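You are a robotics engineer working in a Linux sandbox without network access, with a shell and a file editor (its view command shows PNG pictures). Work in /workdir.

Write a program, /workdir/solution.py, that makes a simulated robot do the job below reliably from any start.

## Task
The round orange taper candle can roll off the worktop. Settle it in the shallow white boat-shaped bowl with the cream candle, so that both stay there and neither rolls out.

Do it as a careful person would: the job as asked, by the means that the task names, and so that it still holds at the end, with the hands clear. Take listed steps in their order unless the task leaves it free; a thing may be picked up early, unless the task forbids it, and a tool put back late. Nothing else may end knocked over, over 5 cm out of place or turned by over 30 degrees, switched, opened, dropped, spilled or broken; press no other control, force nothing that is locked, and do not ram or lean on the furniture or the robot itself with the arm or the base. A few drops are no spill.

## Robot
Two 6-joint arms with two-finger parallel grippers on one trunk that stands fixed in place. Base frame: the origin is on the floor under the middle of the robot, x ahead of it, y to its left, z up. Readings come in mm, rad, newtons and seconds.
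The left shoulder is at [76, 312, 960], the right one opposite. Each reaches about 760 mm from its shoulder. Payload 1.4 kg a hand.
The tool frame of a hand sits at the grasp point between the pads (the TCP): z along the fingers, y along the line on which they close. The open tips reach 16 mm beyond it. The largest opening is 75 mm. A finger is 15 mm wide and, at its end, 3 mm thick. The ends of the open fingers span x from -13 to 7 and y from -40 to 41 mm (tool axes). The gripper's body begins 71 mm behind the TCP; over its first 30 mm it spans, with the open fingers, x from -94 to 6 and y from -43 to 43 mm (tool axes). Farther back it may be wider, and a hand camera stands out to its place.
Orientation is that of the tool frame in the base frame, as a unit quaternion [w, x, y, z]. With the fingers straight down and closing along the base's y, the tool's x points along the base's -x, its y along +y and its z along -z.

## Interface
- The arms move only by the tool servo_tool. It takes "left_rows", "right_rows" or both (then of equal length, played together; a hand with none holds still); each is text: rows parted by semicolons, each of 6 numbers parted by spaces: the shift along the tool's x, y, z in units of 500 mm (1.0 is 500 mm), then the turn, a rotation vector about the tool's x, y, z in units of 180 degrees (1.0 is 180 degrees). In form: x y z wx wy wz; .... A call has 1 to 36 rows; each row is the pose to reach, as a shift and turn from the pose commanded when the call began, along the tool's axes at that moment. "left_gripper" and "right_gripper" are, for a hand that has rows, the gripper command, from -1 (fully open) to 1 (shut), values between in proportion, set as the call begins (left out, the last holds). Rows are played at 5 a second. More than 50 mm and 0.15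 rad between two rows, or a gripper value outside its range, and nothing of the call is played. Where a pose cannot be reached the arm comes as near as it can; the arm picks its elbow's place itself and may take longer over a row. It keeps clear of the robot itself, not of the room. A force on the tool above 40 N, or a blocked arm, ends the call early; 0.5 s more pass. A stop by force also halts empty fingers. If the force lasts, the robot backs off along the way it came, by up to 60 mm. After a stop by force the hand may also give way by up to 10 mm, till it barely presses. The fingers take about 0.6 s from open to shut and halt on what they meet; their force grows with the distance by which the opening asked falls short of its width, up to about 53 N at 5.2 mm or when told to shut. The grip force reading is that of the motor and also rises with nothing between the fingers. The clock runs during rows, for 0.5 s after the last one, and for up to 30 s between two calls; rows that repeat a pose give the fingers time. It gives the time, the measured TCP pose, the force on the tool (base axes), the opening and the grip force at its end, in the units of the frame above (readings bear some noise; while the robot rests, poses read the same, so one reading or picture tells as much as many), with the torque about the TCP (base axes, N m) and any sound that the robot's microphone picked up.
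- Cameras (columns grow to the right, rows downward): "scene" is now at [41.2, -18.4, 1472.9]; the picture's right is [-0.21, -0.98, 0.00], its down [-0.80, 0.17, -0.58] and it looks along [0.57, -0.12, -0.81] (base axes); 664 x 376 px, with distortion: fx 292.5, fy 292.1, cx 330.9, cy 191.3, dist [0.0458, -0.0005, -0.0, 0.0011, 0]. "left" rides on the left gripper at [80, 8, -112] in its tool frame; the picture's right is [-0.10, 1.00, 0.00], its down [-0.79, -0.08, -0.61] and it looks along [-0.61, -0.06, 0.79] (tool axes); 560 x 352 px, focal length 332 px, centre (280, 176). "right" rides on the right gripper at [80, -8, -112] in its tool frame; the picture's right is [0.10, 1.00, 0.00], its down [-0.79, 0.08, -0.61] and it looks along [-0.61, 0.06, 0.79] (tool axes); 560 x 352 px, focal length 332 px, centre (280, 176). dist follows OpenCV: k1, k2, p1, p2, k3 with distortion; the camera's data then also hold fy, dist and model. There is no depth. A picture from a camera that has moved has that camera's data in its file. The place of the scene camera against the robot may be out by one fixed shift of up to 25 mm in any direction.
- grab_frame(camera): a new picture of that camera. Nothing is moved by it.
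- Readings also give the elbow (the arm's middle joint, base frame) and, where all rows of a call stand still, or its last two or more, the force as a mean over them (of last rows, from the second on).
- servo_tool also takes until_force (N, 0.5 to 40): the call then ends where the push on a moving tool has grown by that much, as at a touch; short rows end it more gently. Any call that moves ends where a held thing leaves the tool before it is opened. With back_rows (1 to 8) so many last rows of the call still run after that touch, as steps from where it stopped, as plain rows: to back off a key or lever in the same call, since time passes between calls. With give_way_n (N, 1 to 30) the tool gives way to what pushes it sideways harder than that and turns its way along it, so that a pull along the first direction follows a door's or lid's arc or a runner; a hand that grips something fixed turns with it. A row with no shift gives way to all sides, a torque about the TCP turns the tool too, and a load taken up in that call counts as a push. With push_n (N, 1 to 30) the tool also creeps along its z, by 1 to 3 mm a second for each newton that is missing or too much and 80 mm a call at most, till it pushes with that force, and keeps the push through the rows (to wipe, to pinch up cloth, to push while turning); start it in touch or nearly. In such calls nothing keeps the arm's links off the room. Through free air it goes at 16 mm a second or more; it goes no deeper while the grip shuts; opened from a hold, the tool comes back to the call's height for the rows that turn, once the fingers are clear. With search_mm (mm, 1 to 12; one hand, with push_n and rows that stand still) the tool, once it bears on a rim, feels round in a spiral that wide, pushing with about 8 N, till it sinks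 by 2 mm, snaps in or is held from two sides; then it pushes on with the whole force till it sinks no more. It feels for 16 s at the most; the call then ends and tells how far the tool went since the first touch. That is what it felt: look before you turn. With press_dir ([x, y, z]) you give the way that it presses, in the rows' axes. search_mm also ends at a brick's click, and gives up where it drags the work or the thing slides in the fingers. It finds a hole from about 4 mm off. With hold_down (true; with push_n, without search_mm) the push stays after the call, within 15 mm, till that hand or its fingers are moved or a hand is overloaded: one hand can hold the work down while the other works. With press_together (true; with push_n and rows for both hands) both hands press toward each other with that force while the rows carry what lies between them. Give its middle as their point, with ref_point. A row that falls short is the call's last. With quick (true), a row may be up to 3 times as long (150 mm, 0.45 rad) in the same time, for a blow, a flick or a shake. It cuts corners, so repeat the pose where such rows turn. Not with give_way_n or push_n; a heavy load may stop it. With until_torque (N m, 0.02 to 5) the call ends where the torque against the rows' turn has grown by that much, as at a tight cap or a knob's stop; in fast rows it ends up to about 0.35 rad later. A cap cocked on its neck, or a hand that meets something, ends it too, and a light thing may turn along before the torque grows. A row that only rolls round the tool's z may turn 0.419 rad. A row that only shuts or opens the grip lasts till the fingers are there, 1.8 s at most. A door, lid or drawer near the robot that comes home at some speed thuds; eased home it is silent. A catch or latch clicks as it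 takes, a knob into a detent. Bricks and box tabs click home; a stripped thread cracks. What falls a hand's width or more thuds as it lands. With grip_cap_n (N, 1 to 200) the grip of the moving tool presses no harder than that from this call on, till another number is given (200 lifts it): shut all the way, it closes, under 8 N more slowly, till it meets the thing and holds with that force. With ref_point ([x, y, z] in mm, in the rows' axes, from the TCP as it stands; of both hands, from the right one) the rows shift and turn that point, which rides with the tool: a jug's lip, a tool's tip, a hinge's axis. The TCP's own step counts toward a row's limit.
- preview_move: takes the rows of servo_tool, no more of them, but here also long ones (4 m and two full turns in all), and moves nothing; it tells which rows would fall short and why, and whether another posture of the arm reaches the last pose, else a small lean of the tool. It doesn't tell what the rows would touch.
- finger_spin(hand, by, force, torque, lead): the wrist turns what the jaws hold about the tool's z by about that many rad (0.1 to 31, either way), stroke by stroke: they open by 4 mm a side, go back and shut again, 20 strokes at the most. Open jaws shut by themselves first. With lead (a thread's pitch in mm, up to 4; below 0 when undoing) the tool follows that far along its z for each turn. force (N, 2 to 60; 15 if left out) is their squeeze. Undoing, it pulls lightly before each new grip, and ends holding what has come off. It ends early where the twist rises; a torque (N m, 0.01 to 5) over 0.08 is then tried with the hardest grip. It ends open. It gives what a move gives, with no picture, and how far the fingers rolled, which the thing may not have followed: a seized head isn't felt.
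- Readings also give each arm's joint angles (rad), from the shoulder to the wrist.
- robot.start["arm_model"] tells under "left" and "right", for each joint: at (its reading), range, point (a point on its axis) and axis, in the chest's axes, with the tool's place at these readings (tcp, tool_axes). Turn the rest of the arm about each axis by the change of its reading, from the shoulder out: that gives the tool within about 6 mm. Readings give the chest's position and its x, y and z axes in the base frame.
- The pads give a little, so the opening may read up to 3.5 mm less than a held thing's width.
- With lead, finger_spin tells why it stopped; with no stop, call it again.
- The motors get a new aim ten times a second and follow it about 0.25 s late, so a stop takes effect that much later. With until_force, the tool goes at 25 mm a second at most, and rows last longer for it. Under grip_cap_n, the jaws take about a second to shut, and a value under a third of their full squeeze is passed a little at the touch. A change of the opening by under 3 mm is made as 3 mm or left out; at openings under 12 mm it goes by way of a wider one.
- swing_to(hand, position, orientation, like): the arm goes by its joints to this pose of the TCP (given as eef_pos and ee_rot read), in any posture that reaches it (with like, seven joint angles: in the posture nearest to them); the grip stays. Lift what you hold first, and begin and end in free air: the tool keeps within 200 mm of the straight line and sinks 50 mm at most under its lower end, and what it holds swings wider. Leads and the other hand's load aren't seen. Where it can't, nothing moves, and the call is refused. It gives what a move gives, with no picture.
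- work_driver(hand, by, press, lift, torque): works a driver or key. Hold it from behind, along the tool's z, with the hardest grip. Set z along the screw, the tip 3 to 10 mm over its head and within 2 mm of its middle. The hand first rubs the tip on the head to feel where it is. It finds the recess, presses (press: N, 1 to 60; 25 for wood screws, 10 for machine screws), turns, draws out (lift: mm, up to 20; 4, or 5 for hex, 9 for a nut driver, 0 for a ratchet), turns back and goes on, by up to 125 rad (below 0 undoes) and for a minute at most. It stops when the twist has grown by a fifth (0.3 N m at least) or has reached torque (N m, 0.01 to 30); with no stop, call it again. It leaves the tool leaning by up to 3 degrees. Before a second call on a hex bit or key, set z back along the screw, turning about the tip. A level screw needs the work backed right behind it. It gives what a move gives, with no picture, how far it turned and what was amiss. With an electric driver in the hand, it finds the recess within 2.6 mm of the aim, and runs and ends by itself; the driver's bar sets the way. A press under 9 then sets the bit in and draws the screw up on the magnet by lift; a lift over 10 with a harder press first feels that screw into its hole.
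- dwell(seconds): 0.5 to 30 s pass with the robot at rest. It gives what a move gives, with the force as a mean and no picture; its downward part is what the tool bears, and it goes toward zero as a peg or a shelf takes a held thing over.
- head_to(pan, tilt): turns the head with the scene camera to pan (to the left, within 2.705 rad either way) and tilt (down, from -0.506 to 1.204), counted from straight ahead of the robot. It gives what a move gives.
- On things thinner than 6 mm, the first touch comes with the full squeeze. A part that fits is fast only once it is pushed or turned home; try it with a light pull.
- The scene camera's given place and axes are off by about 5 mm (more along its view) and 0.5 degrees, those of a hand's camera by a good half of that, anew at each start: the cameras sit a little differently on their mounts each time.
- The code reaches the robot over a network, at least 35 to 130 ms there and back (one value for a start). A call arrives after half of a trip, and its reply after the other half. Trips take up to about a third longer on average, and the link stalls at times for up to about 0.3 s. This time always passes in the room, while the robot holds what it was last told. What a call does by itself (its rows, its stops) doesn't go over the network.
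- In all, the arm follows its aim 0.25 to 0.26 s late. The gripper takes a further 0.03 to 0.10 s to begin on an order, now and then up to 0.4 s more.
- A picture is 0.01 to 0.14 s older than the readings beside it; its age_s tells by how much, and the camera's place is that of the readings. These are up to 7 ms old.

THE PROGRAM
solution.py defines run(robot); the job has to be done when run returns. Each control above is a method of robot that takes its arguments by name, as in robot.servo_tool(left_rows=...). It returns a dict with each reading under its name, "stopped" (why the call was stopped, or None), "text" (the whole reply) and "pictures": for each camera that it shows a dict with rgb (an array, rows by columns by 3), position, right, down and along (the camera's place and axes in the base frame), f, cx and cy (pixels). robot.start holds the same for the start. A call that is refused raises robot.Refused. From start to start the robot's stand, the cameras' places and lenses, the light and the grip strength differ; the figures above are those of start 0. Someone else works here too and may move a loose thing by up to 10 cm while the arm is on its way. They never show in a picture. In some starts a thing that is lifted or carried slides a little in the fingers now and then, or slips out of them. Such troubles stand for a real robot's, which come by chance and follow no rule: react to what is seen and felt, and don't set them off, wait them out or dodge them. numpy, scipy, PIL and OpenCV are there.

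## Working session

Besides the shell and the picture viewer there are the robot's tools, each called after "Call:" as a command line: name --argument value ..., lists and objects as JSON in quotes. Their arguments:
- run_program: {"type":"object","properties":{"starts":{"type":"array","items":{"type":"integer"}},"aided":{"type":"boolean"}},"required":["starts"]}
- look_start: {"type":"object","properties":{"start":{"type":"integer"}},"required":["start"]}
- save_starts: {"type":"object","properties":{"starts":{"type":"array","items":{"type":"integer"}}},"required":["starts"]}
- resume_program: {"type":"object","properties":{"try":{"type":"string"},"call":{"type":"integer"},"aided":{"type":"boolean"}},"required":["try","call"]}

Start 0 reads:
t: 0.0
left_eef_pos: [236.5, 462.8, 1034.4]
left_ee_rot: [-0.001, -0.003, 1.0, 0.005]
left_wrist_force: [-0.5, 0.1, -0.3]
left_ft_torque: [0.02, -0.03, 0.01]
left_finger_gap: 74.9
left_finger_force: 0.1
left_joint angles: [-0.632, 0.023, 0.0, 1.585, 1.529, 1.58, -0.625]
left_elbow: [81.2, 315.1, 1224.1]
right_eef_pos: [296.6, -246.5, 1030.1]
right_ee_rot: [0.224, -0.003, 0.973, 0.055]
right_wrist_force: [0.0, 0.3, 1.0]
right_ft_torque: [-0.03, 0.0, 0.04]
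right_finger_gap: 74.9
right_finger_force: 0.0
right_joint angles: [0.169, -0.358, 0.0, 1.943, 1.093, 1.538, 0.171]
right_elbow: [-10.9, -312.0, 1206.9]
chest position: [-0.0, -0.0, 960.0]
chest axes: [[1.0, 0.0, 0.0], [0.0, 1.0, 0.0], [0.0, 0.0, 1.0]]
head pan, tilt: [-0.208, 0.951]
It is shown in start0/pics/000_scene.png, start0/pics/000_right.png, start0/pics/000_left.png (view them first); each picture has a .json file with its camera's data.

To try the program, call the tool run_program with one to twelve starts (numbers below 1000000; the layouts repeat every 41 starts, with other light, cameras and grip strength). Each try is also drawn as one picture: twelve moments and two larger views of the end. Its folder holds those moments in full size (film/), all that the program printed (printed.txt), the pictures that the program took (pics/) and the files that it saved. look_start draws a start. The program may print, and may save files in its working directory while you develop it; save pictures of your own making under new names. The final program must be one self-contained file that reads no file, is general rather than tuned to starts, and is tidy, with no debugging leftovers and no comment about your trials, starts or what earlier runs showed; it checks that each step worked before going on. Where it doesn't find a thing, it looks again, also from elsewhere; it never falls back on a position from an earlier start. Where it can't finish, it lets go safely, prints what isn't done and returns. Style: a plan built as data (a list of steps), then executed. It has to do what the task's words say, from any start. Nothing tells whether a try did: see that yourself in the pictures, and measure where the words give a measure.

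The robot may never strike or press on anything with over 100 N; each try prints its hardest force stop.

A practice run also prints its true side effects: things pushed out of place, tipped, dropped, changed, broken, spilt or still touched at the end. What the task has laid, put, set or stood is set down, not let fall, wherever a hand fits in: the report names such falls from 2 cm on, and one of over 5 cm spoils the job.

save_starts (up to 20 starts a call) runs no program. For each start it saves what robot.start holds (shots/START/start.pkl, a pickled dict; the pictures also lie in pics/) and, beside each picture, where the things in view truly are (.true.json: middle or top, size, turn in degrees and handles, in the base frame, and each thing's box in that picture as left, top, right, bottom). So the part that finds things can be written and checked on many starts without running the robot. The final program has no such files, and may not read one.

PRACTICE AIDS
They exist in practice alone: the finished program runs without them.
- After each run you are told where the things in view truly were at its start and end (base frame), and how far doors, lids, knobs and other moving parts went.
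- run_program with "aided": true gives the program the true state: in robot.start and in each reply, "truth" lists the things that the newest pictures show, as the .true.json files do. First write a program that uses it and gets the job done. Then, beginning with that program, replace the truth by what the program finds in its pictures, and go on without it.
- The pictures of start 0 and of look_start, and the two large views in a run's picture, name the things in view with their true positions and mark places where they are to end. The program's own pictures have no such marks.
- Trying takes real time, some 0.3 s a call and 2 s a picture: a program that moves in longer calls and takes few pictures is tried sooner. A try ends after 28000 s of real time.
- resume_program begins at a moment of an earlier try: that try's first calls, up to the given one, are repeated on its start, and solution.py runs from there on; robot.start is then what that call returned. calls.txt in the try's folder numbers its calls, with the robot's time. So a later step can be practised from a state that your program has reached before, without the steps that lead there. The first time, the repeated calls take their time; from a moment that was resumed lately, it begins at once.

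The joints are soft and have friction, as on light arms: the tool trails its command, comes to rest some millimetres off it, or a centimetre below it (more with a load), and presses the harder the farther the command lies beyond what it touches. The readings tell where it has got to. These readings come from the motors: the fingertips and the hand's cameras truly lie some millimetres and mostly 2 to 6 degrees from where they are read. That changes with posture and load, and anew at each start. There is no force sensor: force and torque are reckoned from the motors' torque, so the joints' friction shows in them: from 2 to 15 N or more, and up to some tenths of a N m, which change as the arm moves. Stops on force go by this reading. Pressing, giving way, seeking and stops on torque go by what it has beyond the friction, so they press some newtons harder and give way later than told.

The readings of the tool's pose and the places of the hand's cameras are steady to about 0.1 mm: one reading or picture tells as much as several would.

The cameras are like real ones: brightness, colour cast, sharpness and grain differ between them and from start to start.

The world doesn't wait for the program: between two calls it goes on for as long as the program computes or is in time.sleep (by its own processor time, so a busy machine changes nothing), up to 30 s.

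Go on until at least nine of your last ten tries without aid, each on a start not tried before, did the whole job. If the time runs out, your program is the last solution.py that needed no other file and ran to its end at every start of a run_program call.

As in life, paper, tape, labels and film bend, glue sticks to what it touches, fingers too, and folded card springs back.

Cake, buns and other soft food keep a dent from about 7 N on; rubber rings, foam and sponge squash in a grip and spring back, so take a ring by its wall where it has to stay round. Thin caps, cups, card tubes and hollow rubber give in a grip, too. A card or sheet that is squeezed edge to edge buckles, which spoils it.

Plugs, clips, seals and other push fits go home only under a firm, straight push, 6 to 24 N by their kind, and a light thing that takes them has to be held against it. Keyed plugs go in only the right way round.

```bash
cd /workdir; ls -laR . | head -50; cat start0/pics/*.json; nproc; python3 -c "import cv2,scipy,numpy;print(cv2.__version__,scipy.__version__,numpy.__version__)"
```

```text
.:
total 16
drwxr-xr-x  4 agent agent 4096 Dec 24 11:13 .
drwxr-xr-x 22 root  root  4096 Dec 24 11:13 ..
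drwxr-xr-x  2 agent agent 4096 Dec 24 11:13 pics
drwxr-xr-x  3 agent agent 4096 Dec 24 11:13 start0

./pics:
total 8
drwxr-xr-x 2 agent agent 4096 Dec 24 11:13 .
drwxr-xr-x 4 agent agent 4096 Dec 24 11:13 ..

./start0:
total 12
drwxr-xr-x 3 agent agent 4096 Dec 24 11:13 .
drwxr-xr-x 4 agent agent 4096 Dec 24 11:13 ..
drwxr-xr-x 2 agent agent 4096 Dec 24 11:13 pics

./start0/pics:
total 880
drwxr-xr-x 2 agent agent   4096 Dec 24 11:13 .
drwxr-xr-x 3 agent agent   4096 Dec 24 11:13 ..
-rw-r--r-- 1 agent agent    196 Jan  1  1970 000_left.json
-rw-r--r-- 1 agent agent 249163 Jan  1  1970 000_left.png
-rw-r--r-- 1 agent agent    196 Jan  1  1970 000_right.json
-rw-r--r-- 1 agent agent 238961 Jan  1  1970 000_right.png
-rw-r--r-- 1 agent agent    272 Jan  1  1970 000_scene.json
-rw-r--r-- 1 agent agent 386268 Jan  1  1970 000_scene.png
{"position": [157.4, 469.9, 1146.5], "right": [0.0914, 0.9957, 0.0107], "down": [0.7879, -0.0788, 0.6107], "along": [0.609, -0.0474, -0.7918], "f": 332.0, "cx": 280.0, "cy": 176.0, "age_s": 0.015}{"position": [175.4, -264.8, 1094.2], "right": [-0.1176, 0.991, 0.064], "down": [0.4373, -0.0062, 0.8993], "along": [0.8917, 0.1338, -0.4325], "f": 332.0, "cx": 280.0, "cy": 176.0, "age_s": 0.042}{"position": [41.2, -18.4, 1472.9], "right": [-0.2069, -0.9784, 0.0], "down": [-0.7967, 0.1685, -0.5804], "along": [0.5678, -0.1201, -0.8143], "f": 292.5, "cx": 330.9, "cy": 191.3, "fy": 292.1, "dist": [0.0458, -0.0005, -0.0, 0.0011, 0], "model": "radial", "age_s": 0.041}2
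4.12.0 1.16.1 2.3.5
```

View /workdir/start0/pics/000_scene.png

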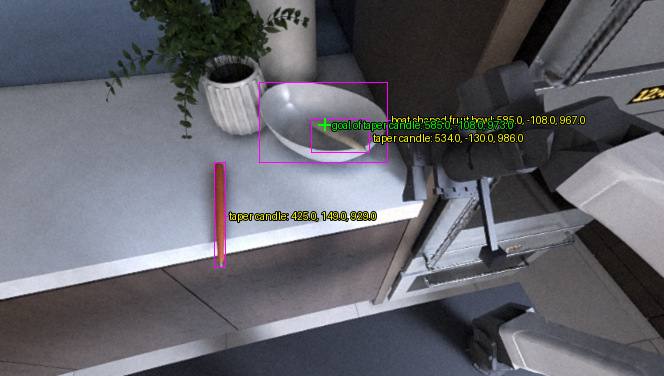

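View /workdir/start0/pics/000_right.png

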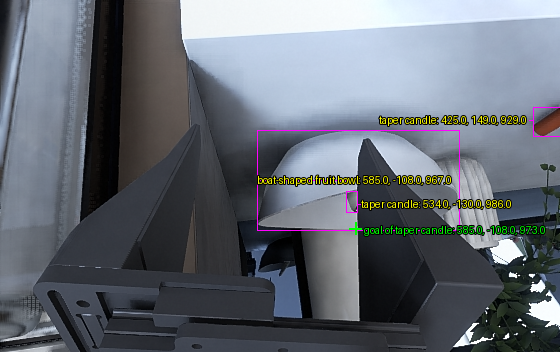

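View /workdir/start0/pics/000_left.png

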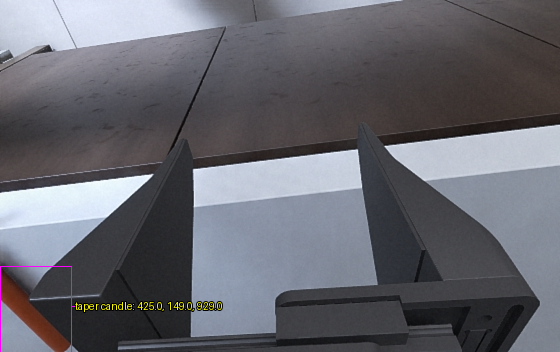

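Call:
save_starts --starts '[0,1,2,3,4,5,6,7,8,9,10,11,12,13,14,15,16,17,18,19]'

```text
shots/0: start.pkl, pics/000_scene.true.json, pics/000_right.true.json, pics/000_left.true.json
shots/1: start.pkl, pics/000_scene.true.json, pics/000_right.true.json, pics/000_left.true.json
shots/2: start.pkl, pics/000_scene.true.json, pics/000_right.true.json, pics/000_left.true.json
shots/3: start.pkl, pics/000_scene.true.json, pics/000_right.true.json, pics/000_left.true.json
shots/4: start.pkl, pics/000_scene.true.json, pics/000_right.true.json, pics/000_left.true.json
shots/5: start.pkl, pics/000_scene.true.json, pics/000_right.true.json, pics/000_left.true.json
shots/6: start.pkl, pics/000_scene.true.json, pics/000_right.true.json, pics/000_left.true.json
shots/7: start.pkl, pics/000_scene.true.json, pics/000_right.true.json, pics/000_left.true.json
shots/8: start.pkl, pics/000_scene.true.json, pics/000_right.true.json, pics/000_left.true.json
shots/9: start.pkl, pics/000_scene.true.json, pics/000_right.true.json, pics/000_left.true.json
shots/10: start.pkl, pics/000_scene.true.json, pics/000_right.true.json, pics/000_left.true.json
shots/11: start.pkl, pics/000_scene.true.json, pics/000_right.true.json, pics/000_left.true.json
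shots/12: start.pkl, pics/000_scene.true.json, pics/000_right.true.json, pics/000_left.true.json
shots/13: start.pkl, pics/000_scene.true.json, pics/000_right.true.json, pics/000_left.true.json
shots/14: start.pkl, pics/000_scene.true.json, pics/000_right.true.json, pics/000_left.true.json
shots/15: start.pkl, pics/000_scene.true.json, pics/000_right.true.json, pics/000_left.true.json
shots/16: start.pkl, pics/000_scene.true.json, pics/000_right.true.json, pics/000_left.true.json
shots/17: start.pkl, pics/000_scene.true.json, pics/000_right.true.json, pics/000_left.true.json
shots/18: start.pkl, pics/000_scene.true.json, pics/000_right.true.json, pics/000_left.true.json
shots/19: start.pkl, pics/000_scene.true.json, pics/000_right.true.json, pics/000_left.true.json
```

```bash
cd /workdir; ls shots/0/pics; cat shots/0/pics/000_scene.true.json; echo; python3 -c "
import pickle,numpy as np
s=pickle.load(open('shots/0/start.pkl','rb'))
for k,v in s.items():
    if k=='pictures':
        for c,p in v.items():
            print(c,{a:(b.shape if a=='rgb' else b) for a,b in p.items()})
    else: print(k,repr(v))
"
python3 - <<E
import json
for i in range(20):
    t=json.load(open(f'/workdir/shots/{i}/pics/000_scene.true.json'))
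    print(i,json.dumps(t))
E
```

```text
000_left.json
000_left.png
000_left.true.json
000_right.json
000_right.png
000_right.true.json
000_scene.json
000_scene.png
000_scene.true.json
{"time_s": 0.0, "things": [{"name": "taper candle", "centre": [425.0, 149.0, 929.0], "size": [20.0, 20.0, 240.0], "yaw": -90.0, "tilt": 92, "foot_top_z": [912.0, 946.0], "box": [214, 162, 225, 267]}, {"name": "boat-shaped fruit bowl", "centre": [585.0, -108.0, 967.0], "size": [312.0, 218.0, 93.0], "yaw": -128.0, "tilt": 0, "foot_top_z": [920.0, 1013.0], "box": [259, 82, 387, 162]}, {"name": "taper candle", "centre": [534.0, -130.0, 986.0], "size": [20.0, 20.0, 240.0], "yaw": -85.0, "tilt": 66, "foot_top_z": [924.0, 1048.0], "box": [311, 119, 369, 152]}]}
stopped None
text 't: 0.0\nleft_eef_pos: [236.5, 462.8, 1034.4]\nleft_ee_rot: [-0.001, -0.003, 1.0, 0.005]\nleft_wrist_force: [-0.5, 0.1, -0.3]\nleft_ft_torque: [0.02, -0.03, 0.01]\nleft_finger_gap: 74.9\nleft_finger_force: 0.1\nleft_joint angles: [-0.632, 0.023, 0.0, 1.585, 1.529, 1.58, -0.625]\nleft_elbow: [81.2, 315.1, 1224.1]\nright_eef_pos: [296.6, -246.5, 1030.1]\nright_ee_rot: [0.224, -0.003, 0.973, 0.055]\nright_wrist_force: [0.0, 0.3, 1.0]\nright_ft_torque: [-0.03, 0.0, 0.04]\nright_finger_gap: 74.9\nright_finger_force: 0.0\nright_joint angles: [0.169, -0.358, 0.0, 1.943, 1.093, 1.538, 0.171]\nright_elbow: [-10.9, -312.0, 1206.9]\nchest position: [-0.0, -0.0, 960.0]\nchest axes: [[1.0, 0.0, 0.0], [0.0, 1.0, 0.0], [0.0, 0.0, 1.0]]\nhead pan, tilt: [-0.208, 0.951]'
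t 0.0
left_eef_pos [236.5, 462.8, 1034.4]
left_ee_rot [-0.001, -0.003, 1.0, 0.005]
left_wrist_force [-0.5, 0.1, -0.3]
left_ft_torque [0.02, -0.03, 0.01]
left_finger_gap 74.9
left_finger_force 0.1
left_joint angles [-0.632, 0.023, 0.0, 1.585, 1.529, 1.58, -0.625]
left_elbow [81.2, 315.1, 1224.1]
right_eef_pos [296.6, -246.5, 1030.1]
right_ee_rot [0.224, -0.003, 0.973, 0.055]
right_wrist_force [0.0, 0.3, 1.0]
right_ft_torque [-0.03, 0.0, 0.04]
right_finger_gap 74.9
right_finger_force 0.0
right_joint angles [0.169, -0.358, 0.0, 1.943, 1.093, 1.538, 0.171]
right_elbow [-10.9, -312.0, 1206.9]
chest position [-0.0, -0.0, 960.0]
chest axes [[1.0, 0.0, 0.0], [0.0, 1.0, 0.0], [0.0, 0.0, 1.0]]
head pan, tilt [-0.208, 0.951]
scene {'position': array([  41.2,  -18.4, 1472.9]), 'right': array([-0.2069, -0.9784,  0.    ]), 'down': array([-0.7967,  0.1685, -0.5804]), 'along': array([ 0.5678, -0.1201, -0.8143]), 'f': 292.5, 'cx': 330.9, 'cy': 191.3, 'fy': 292.1, 'dist': array([ 0.0458, -0.0005, -0.    ,  0.0011,  0.    ]), 'model': 'radial', 'age_s': 0.041, 'rgb': (376, 664, 3)}
right {'position': array([ 175.4, -264.8, 1094.2]), 'right': array([-0.1176,  0.991 ,  0.064 ]), 'down': array([ 0.4373, -0.0062,  0.8993]), 'along': array([ 0.8917,  0.1338, -0.4325]), 'f': 332.0, 'cx': 280.0, 'cy': 176.0, 'age_s': 0.042, 'rgb': (352, 560, 3)}
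left {'position': array([ 157.4,  469.9, 1146.5]), 'right': array([0.0914, 0.9957, 0.0107]), 'down': array([ 0.7879, -0.0788,  0.6107]), 'along': array([ 0.609 , -0.0474, -0.7918]), 'f': 332.0, 'cx': 280.0, 'cy': 176.0, 'age_s': 0.015, 'rgb': (352, 560, 3)}
arm_model {'left': {'at': [-0.63146, 0.02339, 0.0, 1.58458, 1.52891, 1.5797, -0.6257], 'range': [[-2.58309, 3.01942], [-1.53589, 2.05949], [0.0, 0.0], [0.03491, 3.05433], [-1.53589, 1.53589], [0.03491, 3.10669], [-2.05949, 2.05949]], 'point': [[60.0, 300.0, -40.9], [76.2, 311.8, 0.0], [76.2, 311.8, 0.0], [81.2, 315.4, 263.9], [280.6, 461.3, 314.8], [312.7, 484.8, 240.9], [280.8, 461.8, 205.5]], 'axis': [[0.0, 0.0, -1.0], [-0.5903, 0.8072, 0.0], [0.0, 0.0, 0.0], [-0.5903, 0.8072, 0.0], [-0.5903, 0.8072, 0.0], [0.8072, 0.5903, 0.0046], [0.0016, -0.0099, 1.0]], 'slides': [False, False, False, False, False, False, False], 'tcp': [236.6, 462.9, 74.5], 'tool_axes': [[-1.0, -0.0058, 0.0015], [-0.0058, 0.9999, 0.01], [-0.0016, 0.0099, -1.0]]}, 'right': {'at': [0.16895, -0.35779, 0.0, 1.94203, 1.0917, 1.53711, 0.17139], 'range': [[-2.58309, 3.01942], [-1.53589, 2.05949], [0.0, 0.0], [0.03491, 3.05433], [-1.53589, 1.53589], [0.03491, 3.10669], [-2.05949, 2.05949]], 'point': [[60.0, -300.0, -40.9], [79.7, -296.6, 0.0], [79.7, -296.6, 0.0], [-11.4, -312.2, 247.3], [230.8, -270.8, 304.0], [298.4, -259.3, 255.6], [279.0, -261.4, 206.4]], 'axis': [[0.0, 0.0, 1.0], [-0.1681, 0.9858, 0.0], [0.0, 0.0, 0.0], [-0.1681, 0.9858, 0.0], [-0.1681, 0.9858, 0.0], [-0.8808, -0.1502, -0.449], [0.4367, 0.1086, -0.893]], 'slides': [False, False, False, False, False, False, False], 'tcp': [296.7, -246.3, 70.1], 'tool_axes': [[-0.8991, 0.0195, -0.4373], [-0.0301, 0.9939, 0.1062], [0.4367, 0.1086, -0.893]]}}
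0 {"time_s": 0.0, "things": [{"name": "taper candle", "centre": [425.0, 149.0, 929.0], "size": [20.0, 20.0, 240.0], "yaw": -90.0, "tilt": 92, "foot_top_z": [912.0, 946.0], "box": [214, 162, 225, 267]}, {"name": "boat-shaped fruit bowl", "centre": [585.0, -108.0, 967.0], "size": [312.0, 218.0, 93.0], "yaw": -128.0, "tilt": 0, "foot_top_z": [920.0, 1013.0], "box": [259, 82, 387, 162]}, {"name": "taper candle", "centre": [534.0, -130.0, 986.0], "size": [20.0, 20.0, 240.0], "yaw": -85.0, "tilt": 66, "foot_top_z": [924.0, 1048.0], "box": [311, 119, 369, 152]}]}
1 {"time_s": 0.0, "things": [{"name": "taper candle", "centre": [475.0, 49.0, 929.0], "size": [20.0, 20.0, 240.0], "yaw": -90.0, "tilt": 92, "foot_top_z": [912.0, 946.0], "box": [254, 179, 267, 275]}, {"name": "boat-shaped fruit bowl", "centre": [635.0, -208.0, 967.0], "size": [312.0, 218.0, 93.0], "yaw": -128.0, "tilt": 0, "foot_top_z": [920.0, 1013.0], "box": [297, 108, 417, 180]}, {"name": "taper candle", "centre": [584.0, -230.0, 986.0], "size": [20.0, 20.0, 240.0], "yaw": -85.0, "tilt": 66, "foot_top_z": [924.0, 1048.0], "box": [342, 142, 402, 169]}]}
2 {"time_s": 0.0, "things": [{"name": "taper candle", "centre": [525.0, 49.0, 929.0], "size": [20.0, 20.0, 240.0], "yaw": -90.0, "tilt": 92, "foot_top_z": [912.0, 946.0], "box": [198, 161, 224, 244]}, {"name": "boat-shaped fruit bowl", "centre": [685.0, -208.0, 967.0], "size": [312.0, 218.0, 93.0], "yaw": -128.0, "tilt": 0, "foot_top_z": [920.0, 1013.0], "box": [230, 84, 343, 148]}, {"name": "taper candle", "centre": [634.0, -230.0, 986.0], "size": [20.0, 20.0, 240.0], "yaw": -85.0, "tilt": 66, "foot_top_z": [924.0, 1048.0], "box": [277, 115, 333, 130]}]}
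3 {"time_s": 0.0, "things": [{"name": "taper candle", "centre": [425.0, 149.0, 929.0], "size": [20.0, 20.0, 240.0], "yaw": -90.0, "tilt": 92, "foot_top_z": [912.0, 946.0], "box": [184, 172, 198, 283]}, {"name": "boat-shaped fruit bowl", "centre": [585.0, -108.0, 967.0], "size": [312.0, 218.0, 93.0], "yaw": -128.0, "tilt": 0, "foot_top_z": [920.0, 1013.0], "box": [228, 83, 363, 165]}, {"name": "taper candle", "centre": [534.0, -130.0, 986.0], "size": [20.0, 20.0, 240.0], "yaw": -85.0, "tilt": 66, "foot_top_z": [924.0, 1048.0], "box": [285, 121, 344, 153]}, {"name": "right oven door", "centre": [355.0, -631.0, 823.0], "handles": [[306.0, -372.0, 854.0]], "moves": "turns", "axis": [0.0, 0.0, 1.0], "pivot": [346.0, -938.0, 594.0], "now": 0.0, "shut_open": [0.0, 105.0], "box": [398, 85, 684, 271]}]}
4 {"time_s": 0.0, "things": [{"name": "taper candle", "centre": [475.0, 49.0, 929.0], "size": [20.0, 20.0, 240.0], "yaw": -90.0, "tilt": 92, "foot_top_z": [912.0, 946.0], "box": [272, 159, 284, 252]}, {"name": "boat-shaped fruit bowl", "centre": [635.0, -208.0, 967.0], "size": [312.0, 218.0, 93.0], "yaw": -128.0, "tilt": 0, "foot_top_z": [920.0, 1013.0], "box": [316, 90, 437, 164]}, {"name": "taper candle", "centre": [584.0, -230.0, 986.0], "size": [20.0, 20.0, 240.0], "yaw": -85.0, "tilt": 66, "foot_top_z": [924.0, 1048.0], "box": [359, 125, 423, 153]}, {"name": "right oven door", "centre": [405.0, -731.0, 823.0], "handles": [[356.0, -473.0, 854.0]], "moves": "turns", "axis": [0.0, 0.0, 1.0], "pivot": [396.0, -1038.0, 594.0], "now": 0.0, "shut_open": [0.0, 105.0], "box": [447, 127, 685, 279]}]}
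5 {"time_s": 0.0, "things": [{"name": "taper candle", "centre": [475.0, 99.0, 929.0], "size": [20.0, 20.0, 240.0], "yaw": -90.0, "tilt": 92, "foot_top_z": [912.0, 946.0], "box": [223, 158, 241, 240]}, {"name": "boat-shaped fruit bowl", "centre": [635.0, -158.0, 967.0], "size": [312.0, 218.0, 93.0], "yaw": -128.0, "tilt": 0, "foot_top_z": [920.0, 1013.0], "box": [258, 87, 366, 151]}, {"name": "taper candle", "centre": [584.0, -180.0, 986.0], "size": [20.0, 20.0, 240.0], "yaw": -85.0, "tilt": 66, "foot_top_z": [924.0, 1048.0], "box": [302, 118, 353, 137]}, {"name": "right oven door", "centre": [405.0, -681.0, 823.0], "handles": [[356.0, -422.0, 854.0]], "moves": "turns", "axis": [0.0, 0.0, 1.0], "pivot": [396.0, -988.0, 594.0], "now": 0.0, "shut_open": [0.0, 105.0], "box": [394, 64, 664, 238]}]}
6 {"time_s": 0.0, "things": [{"name": "taper candle", "centre": [425.0, 149.0, 929.0], "size": [20.0, 20.0, 240.0], "yaw": -90.0, "tilt": 92, "foot_top_z": [912.0, 946.0], "box": [284, 188, 310, 271]}, {"name": "boat-shaped fruit bowl", "centre": [585.0, -108.0, 967.0], "size": [312.0, 218.0, 93.0], "yaw": -128.0, "tilt": 0, "foot_top_z": [920.0, 1013.0], "box": [349, 139, 456, 214]}, {"name": "taper candle", "centre": [534.0, -130.0, 986.0], "size": [20.0, 20.0, 240.0], "yaw": -85.0, "tilt": 66, "foot_top_z": [924.0, 1048.0], "box": [386, 174, 432, 213]}, {"name": "right oven door", "centre": [355.0, -631.0, 823.0], "handles": [[306.0, -372.0, 854.0]], "moves": "turns", "axis": [0.0, 0.0, 1.0], "pivot": [346.0, -938.0, 594.0], "now": 0.0, "shut_open": [0.0, 105.0], "box": [449, 256, 693, 367]}]}
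7 {"time_s": 0.0, "things": [{"name": "taper candle", "centre": [475.0, 49.0, 929.0], "size": [20.0, 20.0, 240.0], "yaw": -90.0, "tilt": 92, "foot_top_z": [912.0, 946.0], "box": [249, 197, 264, 299]}, {"name": "boat-shaped fruit bowl", "centre": [635.0, -208.0, 967.0], "size": [312.0, 218.0, 93.0], "yaw": -128.0, "tilt": 0, "foot_top_z": [920.0, 1013.0], "box": [293, 121, 417, 195]}, {"name": "taper candle", "centre": [584.0, -230.0, 986.0], "size": [20.0, 20.0, 240.0], "yaw": -85.0, "tilt": 66, "foot_top_z": [924.0, 1048.0], "box": [339, 156, 404, 183]}, {"name": "right oven door", "centre": [405.0, -731.0, 823.0], "handles": [[356.0, -473.0, 854.0]], "moves": "turns", "axis": [0.0, 0.0, 1.0], "pivot": [396.0, -1038.0, 594.0], "now": 0.0, "shut_open": [0.0, 105.0], "box": [440, 141, 685, 311]}]}
8 {"time_s": 0.0, "things": [{"name": "taper candle", "centre": [475.0, 99.0, 929.0], "size": [20.0, 20.0, 240.0], "yaw": -90.0, "tilt": 92, "foot_top_z": [912.0, 946.0], "box": [168, 196, 196, 298]}, {"name": "boat-shaped fruit bowl", "centre": [635.0, -158.0, 967.0], "size": [312.0, 218.0, 93.0], "yaw": -128.0, "tilt": 0, "foot_top_z": [920.0, 1013.0], "box": [207, 106, 333, 178]}, {"name": "taper candle", "centre": [584.0, -180.0, 986.0], "size": [20.0, 20.0, 240.0], "yaw": -85.0, "tilt": 66, "foot_top_z": [924.0, 1048.0], "box": [261, 141, 321, 159]}, {"name": "right oven door", "centre": [405.0, -681.0, 823.0], "handles": [[356.0, -422.0, 854.0]], "moves": "turns", "axis": [0.0, 0.0, 1.0], "pivot": [396.0, -988.0, 594.0], "now": 0.0, "shut_open": [0.0, 105.0], "box": [380, 62, 625, 266]}]}
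9 {"time_s": 0.0, "things": [{"name": "taper candle", "centre": [425.0, 149.0, 929.0], "size": [20.0, 20.0, 240.0], "yaw": -90.0, "tilt": 92, "foot_top_z": [912.0, 946.0], "box": [281, 177, 300, 251]}, {"name": "boat-shaped fruit bowl", "centre": [585.0, -108.0, 967.0], "size": [312.0, 218.0, 93.0], "yaw": -128.0, "tilt": 0, "foot_top_z": [920.0, 1013.0], "box": [334, 130, 430, 195]}, {"name": "taper candle", "centre": [534.0, -130.0, 986.0], "size": [20.0, 20.0, 240.0], "yaw": -85.0, "tilt": 66, "foot_top_z": [924.0, 1048.0], "box": [368, 159, 410, 193]}, {"name": "right oven door", "centre": [355.0, -631.0, 823.0], "handles": [[306.0, -372.0, 854.0]], "moves": "turns", "axis": [0.0, 0.0, 1.0], "pivot": [346.0, -938.0, 594.0], "now": 0.0, "shut_open": [0.0, 105.0], "box": [427, 212, 696, 308]}, {"name": "potted fern", "centre": [679.0, 129.0, 1096.0], "size": [459.0, 192.0, 332.0], "yaw": -90.0, "tilt": 0, "foot_top_z": [930.0, 1262.0], "box": [237, 51, 386, 157]}]}
10 {"time_s": 0.0, "things": [{"name": "taper candle", "centre": [475.0, 49.0, 929.0], "size": [20.0, 20.0, 240.0], "yaw": -90.0, "tilt": 92, "foot_top_z": [912.0, 946.0], "box": [215, 181, 242, 268]}, {"name": "boat-shaped fruit bowl", "centre": [635.0, -208.0, 967.0], "size": [312.0, 218.0, 93.0], "yaw": -128.0, "tilt": 0, "foot_top_z": [920.0, 1013.0], "box": [247, 104, 359, 167]}, {"name": "taper candle", "centre": [584.0, -230.0, 986.0], "size": [20.0, 20.0, 240.0], "yaw": -85.0, "tilt": 66, "foot_top_z": [924.0, 1048.0], "box": [292, 134, 350, 152]}, {"name": "right oven door", "centre": [405.0, -731.0, 823.0], "handles": [[356.0, -473.0, 854.0]], "moves": "turns", "axis": [0.0, 0.0, 1.0], "pivot": [396.0, -1038.0, 594.0], "now": 0.0, "shut_open": [0.0, 105.0], "box": [390, 69, 628, 247]}]}
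11 {"time_s": 0.0, "things": [{"name": "taper candle", "centre": [525.0, 99.0, 929.0], "size": [20.0, 20.0, 240.0], "yaw": -90.0, "tilt": 92, "foot_top_z": [912.0, 946.0], "box": [244, 154, 253, 225]}, {"name": "boat-shaped fruit bowl", "centre": [685.0, -158.0, 967.0], "size": [312.0, 218.0, 93.0], "yaw": -128.0, "tilt": 0, "foot_top_z": [920.0, 1013.0], "box": [277, 96, 372, 154]}, {"name": "taper candle", "centre": [634.0, -180.0, 986.0], "size": [20.0, 20.0, 240.0], "yaw": -85.0, "tilt": 66, "foot_top_z": [924.0, 1048.0], "box": [316, 124, 359, 142]}, {"name": "right oven door", "centre": [455.0, -681.0, 823.0], "handles": [[406.0, -422.0, 854.0]], "moves": "turns", "axis": [0.0, 0.0, 1.0], "pivot": [446.0, -988.0, 594.0], "now": 0.0, "shut_open": [0.0, 105.0], "box": [394, 95, 660, 241]}]}
12 {"time_s": 0.0, "things": [{"name": "taper candle", "centre": [425.0, 149.0, 929.0], "size": [20.0, 20.0, 240.0], "yaw": -90.0, "tilt": 92, "foot_top_z": [912.0, 946.0], "box": [233, 202, 256, 308]}, {"name": "boat-shaped fruit bowl", "centre": [585.0, -108.0, 967.0], "size": [312.0, 218.0, 93.0], "yaw": -128.0, "tilt": 0, "foot_top_z": [920.0, 1013.0], "box": [298, 133, 423, 215]}, {"name": "taper candle", "centre": [534.0, -130.0, 986.0], "size": [20.0, 20.0, 240.0], "yaw": -85.0, "tilt": 66, "foot_top_z": [924.0, 1048.0], "box": [345, 170, 399, 211]}, {"name": "right oven door", "centre": [355.0, -631.0, 823.0], "handles": [[306.0, -372.0, 854.0]], "moves": "turns", "axis": [0.0, 0.0, 1.0], "pivot": [346.0, -938.0, 594.0], "now": 0.0, "shut_open": [0.0, 105.0], "box": [438, 244, 651, 352]}]}
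13 {"time_s": 0.0, "things": [{"name": "taper candle", "centre": [475.0, 49.0, 929.0], "size": [20.0, 20.0, 240.0], "yaw": -90.0, "tilt": 92, "foot_top_z": [912.0, 946.0], "box": [254, 217, 266, 307]}, {"name": "boat-shaped fruit bowl", "centre": [635.0, -208.0, 967.0], "size": [312.0, 218.0, 93.0], "yaw": -128.0, "tilt": 0, "foot_top_z": [920.0, 1013.0], "box": [293, 154, 398, 216]}, {"name": "taper candle", "centre": [584.0, -230.0, 986.0], "size": [20.0, 20.0, 240.0], "yaw": -85.0, "tilt": 66, "foot_top_z": [924.0, 1048.0], "box": [332, 183, 386, 206]}, {"name": "right oven door", "centre": [405.0, -731.0, 823.0], "handles": [[356.0, -473.0, 854.0]], "moves": "turns", "axis": [0.0, 0.0, 1.0], "pivot": [396.0, -1038.0, 594.0], "now": 0.0, "shut_open": [0.0, 105.0], "box": [420, 161, 692, 322]}]}
14 {"time_s": 0.0, "things": [{"name": "taper candle", "centre": [475.0, 99.0, 929.0], "size": [20.0, 20.0, 240.0], "yaw": -90.0, "tilt": 92, "foot_top_z": [912.0, 946.0], "box": [205, 178, 229, 263]}, {"name": "boat-shaped fruit bowl", "centre": [635.0, -158.0, 967.0], "size": [312.0, 218.0, 93.0], "yaw": -128.0, "tilt": 0, "foot_top_z": [920.0, 1013.0], "box": [236, 102, 344, 164]}, {"name": "taper candle", "centre": [584.0, -180.0, 986.0], "size": [20.0, 20.0, 240.0], "yaw": -85.0, "tilt": 66, "foot_top_z": [924.0, 1048.0], "box": [282, 132, 334, 149]}, {"name": "right oven door", "centre": [405.0, -681.0, 823.0], "handles": [[356.0, -422.0, 854.0]], "moves": "turns", "axis": [0.0, 0.0, 1.0], "pivot": [396.0, -988.0, 594.0], "now": 0.0, "shut_open": [0.0, 105.0], "box": [379, 66, 606, 239]}]}
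15 {"time_s": 0.0, "things": [{"name": "taper candle", "centre": [475.0, 49.0, 929.0], "size": [20.0, 20.0, 240.0], "yaw": -90.0, "tilt": 92, "foot_top_z": [912.0, 946.0], "box": [296, 159, 305, 229]}, {"name": "boat-shaped fruit bowl", "centre": [635.0, -208.0, 967.0], "size": [312.0, 218.0, 93.0], "yaw": -128.0, "tilt": 0, "foot_top_z": [920.0, 1013.0], "box": [331, 106, 426, 165]}, {"name": "taper candle", "centre": [584.0, -230.0, 986.0], "size": [20.0, 20.0, 240.0], "yaw": -85.0, "tilt": 66, "foot_top_z": [924.0, 1048.0], "box": [363, 135, 413, 156]}, {"name": "right oven door", "centre": [405.0, -731.0, 823.0], "handles": [[356.0, -473.0, 854.0]], "moves": "turns", "axis": [0.0, 0.0, 1.0], "pivot": [396.0, -1038.0, 594.0], "now": 0.0, "shut_open": [0.0, 105.0], "box": [428, 136, 694, 258]}]}
16 {"time_s": 0.0, "things": [{"name": "taper candle", "centre": [475.0, 99.0, 929.0], "size": [20.0, 20.0, 240.0], "yaw": -90.0, "tilt": 92, "foot_top_z": [912.0, 946.0], "box": [239, 201, 248, 278]}, {"name": "boat-shaped fruit bowl", "centre": [635.0, -158.0, 967.0], "size": [312.0, 218.0, 93.0], "yaw": -128.0, "tilt": 0, "foot_top_z": [920.0, 1013.0], "box": [272, 143, 363, 197]}, {"name": "taper candle", "centre": [584.0, -180.0, 986.0], "size": [20.0, 20.0, 240.0], "yaw": -85.0, "tilt": 66, "foot_top_z": [924.0, 1048.0], "box": [309, 168, 351, 187]}, {"name": "right oven door", "centre": [405.0, -681.0, 823.0], "handles": [[356.0, -422.0, 854.0]], "moves": "turns", "axis": [0.0, 0.0, 1.0], "pivot": [396.0, -988.0, 594.0], "now": 0.0, "shut_open": [0.0, 105.0], "box": [387, 137, 617, 279]}]}
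17 {"time_s": 0.0, "things": [{"name": "taper candle", "centre": [475.0, 49.0, 929.0], "size": [20.0, 20.0, 240.0], "yaw": -90.0, "tilt": 92, "foot_top_z": [912.0, 946.0], "box": [165, 182, 203, 276]}, {"name": "boat-shaped fruit bowl", "centre": [635.0, -208.0, 967.0], "size": [312.0, 218.0, 93.0], "yaw": -128.0, "tilt": 0, "foot_top_z": [920.0, 1013.0], "box": [197, 91, 322, 160]}, {"name": "taper candle", "centre": [584.0, -230.0, 986.0], "size": [20.0, 20.0, 240.0], "yaw": -85.0, "tilt": 66, "foot_top_z": [924.0, 1048.0], "box": [251, 125, 313, 139]}, {"name": "right oven door", "centre": [405.0, -731.0, 823.0], "handles": [[356.0, -473.0, 854.0]], "moves": "turns", "axis": [0.0, 0.0, 1.0], "pivot": [396.0, -1038.0, 594.0], "now": 0.0, "shut_open": [0.0, 105.0], "box": [369, 35, 582, 235]}]}
18 {"time_s": 0.0, "things": [{"name": "taper candle", "centre": [525.0, 49.0, 929.0], "size": [20.0, 20.0, 240.0], "yaw": -90.0, "tilt": 92, "foot_top_z": [912.0, 946.0], "box": [297, 211, 303, 281]}, {"name": "boat-shaped fruit bowl", "centre": [685.0, -208.0, 967.0], "size": [312.0, 218.0, 93.0], "yaw": -128.0, "tilt": 0, "foot_top_z": [920.0, 1013.0], "box": [330, 165, 416, 217]}, {"name": "taper candle", "centre": [634.0, -230.0, 986.0], "size": [20.0, 20.0, 240.0], "yaw": -85.0, "tilt": 66, "foot_top_z": [924.0, 1048.0], "box": [360, 189, 406, 209]}]}
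19 {"time_s": 0.0, "things": [{"name": "taper candle", "centre": [475.0, 49.0, 929.0], "size": [20.0, 20.0, 240.0], "yaw": -90.0, "tilt": 92, "foot_top_z": [912.0, 946.0], "box": [179, 212, 215, 312]}, {"name": "boat-shaped fruit bowl", "centre": [635.0, -208.0, 967.0], "size": [312.0, 218.0, 93.0], "yaw": -128.0, "tilt": 0, "foot_top_z": [920.0, 1013.0], "box": [214, 121, 339, 190]}, {"name": "taper candle", "centre": [584.0, -230.0, 986.0], "size": [20.0, 20.0, 240.0], "yaw": -85.0, "tilt": 66, "foot_top_z": [924.0, 1048.0], "box": [267, 154, 331, 170]}, {"name": "right oven door", "centre": [405.0, -731.0, 823.0], "handles": [[356.0, -473.0, 854.0]], "moves": "turns", "axis": [0.0, 0.0, 1.0], "pivot": [396.0, -1038.0, 594.0], "now": 0.0, "shut_open": [0.0, 105.0], "box": [383, 70, 601, 268]}]}
```

```bash
cd /workdir; python3 - <<E
from PIL import Image
ims=[Image.open(f'shots/{i}/pics/000_scene.png').convert('RGB') for i in range(20)]
for k in range(2):
    W=Image.new('RGB',(3*700,4*400))
    for j,im in enumerate(ims[k*10:k*10+10]):
        W.paste(im,((j%3)*700,(j//3)*400))
    W.save(f'pics/m{k}.png')
im=ims[0].crop((180,20,460,290)).resize((1400,1350),Image.LANCZOS); im.save('pics/z0.png')
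print([im.size for im in ims])
E
python3 - <<E
import pickle
for i in range(20):
    s=pickle.load(open(f'/workdir/shots/{i}/start.pkl','rb'))
    p=s['pictures']['scene']
    print(i,s['left_eef_pos'],s['left_ee_rot'],s['right_eef_pos'],s['right_ee_rot'],s['head pan, tilt'],p['position'],p['f'],s['chest position'])
E
```

```text
[(664, 376), (664, 376), (664, 376), (664, 376), (664, 376), (664, 376), (664, 376), (664, 376), (664, 376), (664, 376), (664, 376), (664, 376), (664, 376), (664, 376), (664, 376), (664, 376), (664, 376), (664, 376), (664, 376), (664, 376)]
0 [236.5, 462.8, 1034.4] [-0.001, -0.003, 1.0, 0.005] [296.6, -246.5, 1030.1] [0.224, -0.003, 0.973, 0.055] [-0.208, 0.951] [  41.2  -18.4 1472.9] 292.5 [-0.0, -0.0, 960.0]
1 [307.8, 301.1, 885.3] [0.005, 0.001, 1.0, -0.001] [306.6, -297.7, 884.2] [0.002, -0.004, 1.0, 0.004] [-0.194, 0.845] [  49.5  -18.8 1482.9] 294.6 [-0.1, -0.2, 960.1]
2 [302.0, 300.2, 888.6] [-0.007, 0.0, 1.0, -0.003] [307.3, -298.4, 882.8] [-0.01, -0.003, 1.0, 0.004] [-0.421, 0.911] [  38.3  -37.7 1476.6] 276.1 [0.2, 0.1, 960.2]
3 [236.6, 463.1, 1034.4] [0.0, -0.003, 1.0, 0.005] [300.1, -245.9, 1034.0] [0.24, 0.001, 0.969, 0.058] [-0.283, 0.941] [  40.6  -25.1 1474. ] 309.2 [0.1, -0.4, 960.0]
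4 [306.2, 302.2, 885.1] [0.002, 0.0, 1.0, 0.003] [304.7, -302.2, 884.3] [-0.002, -0.001, 1.0, -0.002] [-0.154, 0.885] [  47.4  -14.5 1479.1] 297.9 [0.0, 0.1, 960.1]
5 [306.7, 300.2, 885.3] [0.003, 0.005, 1.0, 0.003] [306.8, -297.7, 884.4] [0.003, -0.004, 1.0, 0.003] [-0.309, 0.937] [  40.   -27.4 1474.2] 263.2 [-0.1, 0.0, 960.1]
6 [306.0, 301.0, 1028.7] [0.001, 0.004, 1.0, 0.006] [300.5, -245.8, 1034.6] [0.242, 0.002, 0.969, 0.058] [0.133, 0.815] [  52.6   13.2 1485.9] 251.1 [0.1, 0.0, 960.1]
7 [306.2, 302.5, 885.8] [0.002, 0.0, 1.0, 0.003] [306.4, -302.9, 884.5] [0.002, 0.0, 1.0, -0.004] [-0.225, 0.805] [  51.7  -22.4 1486.9] 302.3 [-0.2, -0.0, 960.0]
8 [306.8, 302.4, 885.0] [0.004, 0.0, 1.0, 0.003] [303.0, -299.5, 884.4] [-0.006, -0.005, 1.0, -0.003] [-0.445, 0.846] [  41.8  -41.8 1482.7] 306.9 [-0.0, 0.0, 960.0]
9 [305.9, 299.8, 1033.3] [0.002, 0.005, 1.0, 0.003] [300.1, -245.7, 1034.3] [0.241, 0.001, 0.969, 0.058] [0.061, 0.852] [  50.7    5.9 1482.3] 225.3 [-0.1, 0.1, 960.0]
10 [307.0, 300.1, 885.1] [0.004, 0.004, 1.0, 0.003] [305.4, -300.3, 884.4] [0.0, 0.001, 1.0, 0.003] [-0.41, 0.894] [  40.   -37.4 1478.3] 267.4 [0.1, -0.1, 960.1]
11 [306.8, 299.6, 884.2] [0.003, 0.005, 1.0, 0.002] [305.4, -298.7, 883.8] [-0.001, -0.003, 1.0, 0.004] [-0.227, 0.918] [  43.4  -20.7 1476. ] 241.8 [0.1, 0.2, 960.0]
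12 [234.7, 459.8, 1035.0] [-0.003, -0.004, 1.0, -0.002] [300.1, -245.8, 1034.2] [0.24, 0.0, 0.969, 0.057] [-0.04, 0.801] [  54.5   -4.1 1487.3] 303.1 [0.2, 0.1, 960.2]
13 [307.0, 301.8, 884.9] [0.005, 0.004, 1.0, 0.004] [306.1, -299.6, 884.1] [0.001, -0.001, 1.0, 0.004] [-0.232, 0.721] [  56.7  -24.2 1495.5] 264.3 [0.0, 0.0, 959.9]
14 [305.9, 300.0, 885.1] [0.002, 0.004, 1.0, 0.003] [305.0, -298.5, 884.1] [-0.001, -0.005, 1.0, 0.003] [-0.414, 0.923] [  37.7  -36.7 1475.4] 249.4 [-0.2, 0.0, 959.9]
15 [308.7, 302.5, 884.7] [0.006, 0.0, 1.0, 0.003] [308.0, -300.9, 884.8] [0.006, 0.0, 1.0, 0.001] [-0.096, 0.906] [  46.4   -8.8 1477.2] 224.8 [0.1, 0.1, 960.1]
16 [306.7, 299.4, 884.6] [0.002, 0.002, 1.0, -0.003] [305.9, -299.2, 884.2] [0.001, -0.004, 1.0, 0.0] [-0.283, 0.796] [  50.8  -28.1 1487.8] 225.9 [-0.1, 0.0, 960.0]
17 [306.9, 299.9, 885.2] [0.003, 0.001, 1.0, -0.004] [307.1, -298.0, 884.4] [0.003, -0.003, 1.0, 0.004] [-0.529, 0.895] [  34.9  -47.2 1478.1] 292.1 [-0.2, -0.0, 959.9]
18 [306.1, 298.1, 884.9] [0.002, 0.004, 1.0, -0.003] [306.0, -302.0, 884.4] [0.001, -0.001, 1.0, -0.002] [-0.106, 0.677] [  61.4  -11.5 1500.1] 222.9 [-0.0, 0.1, 960.0]
19 [307.9, 297.6, 885.4] [0.005, 0.004, 1.0, -0.004] [307.0, -300.3, 884.8] [0.004, -0.005, 1.0, -0.002] [-0.508, 0.829] [  40.1  -47.9 1484.5] 295.9 [-0.0, -0.2, 960.1]
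```

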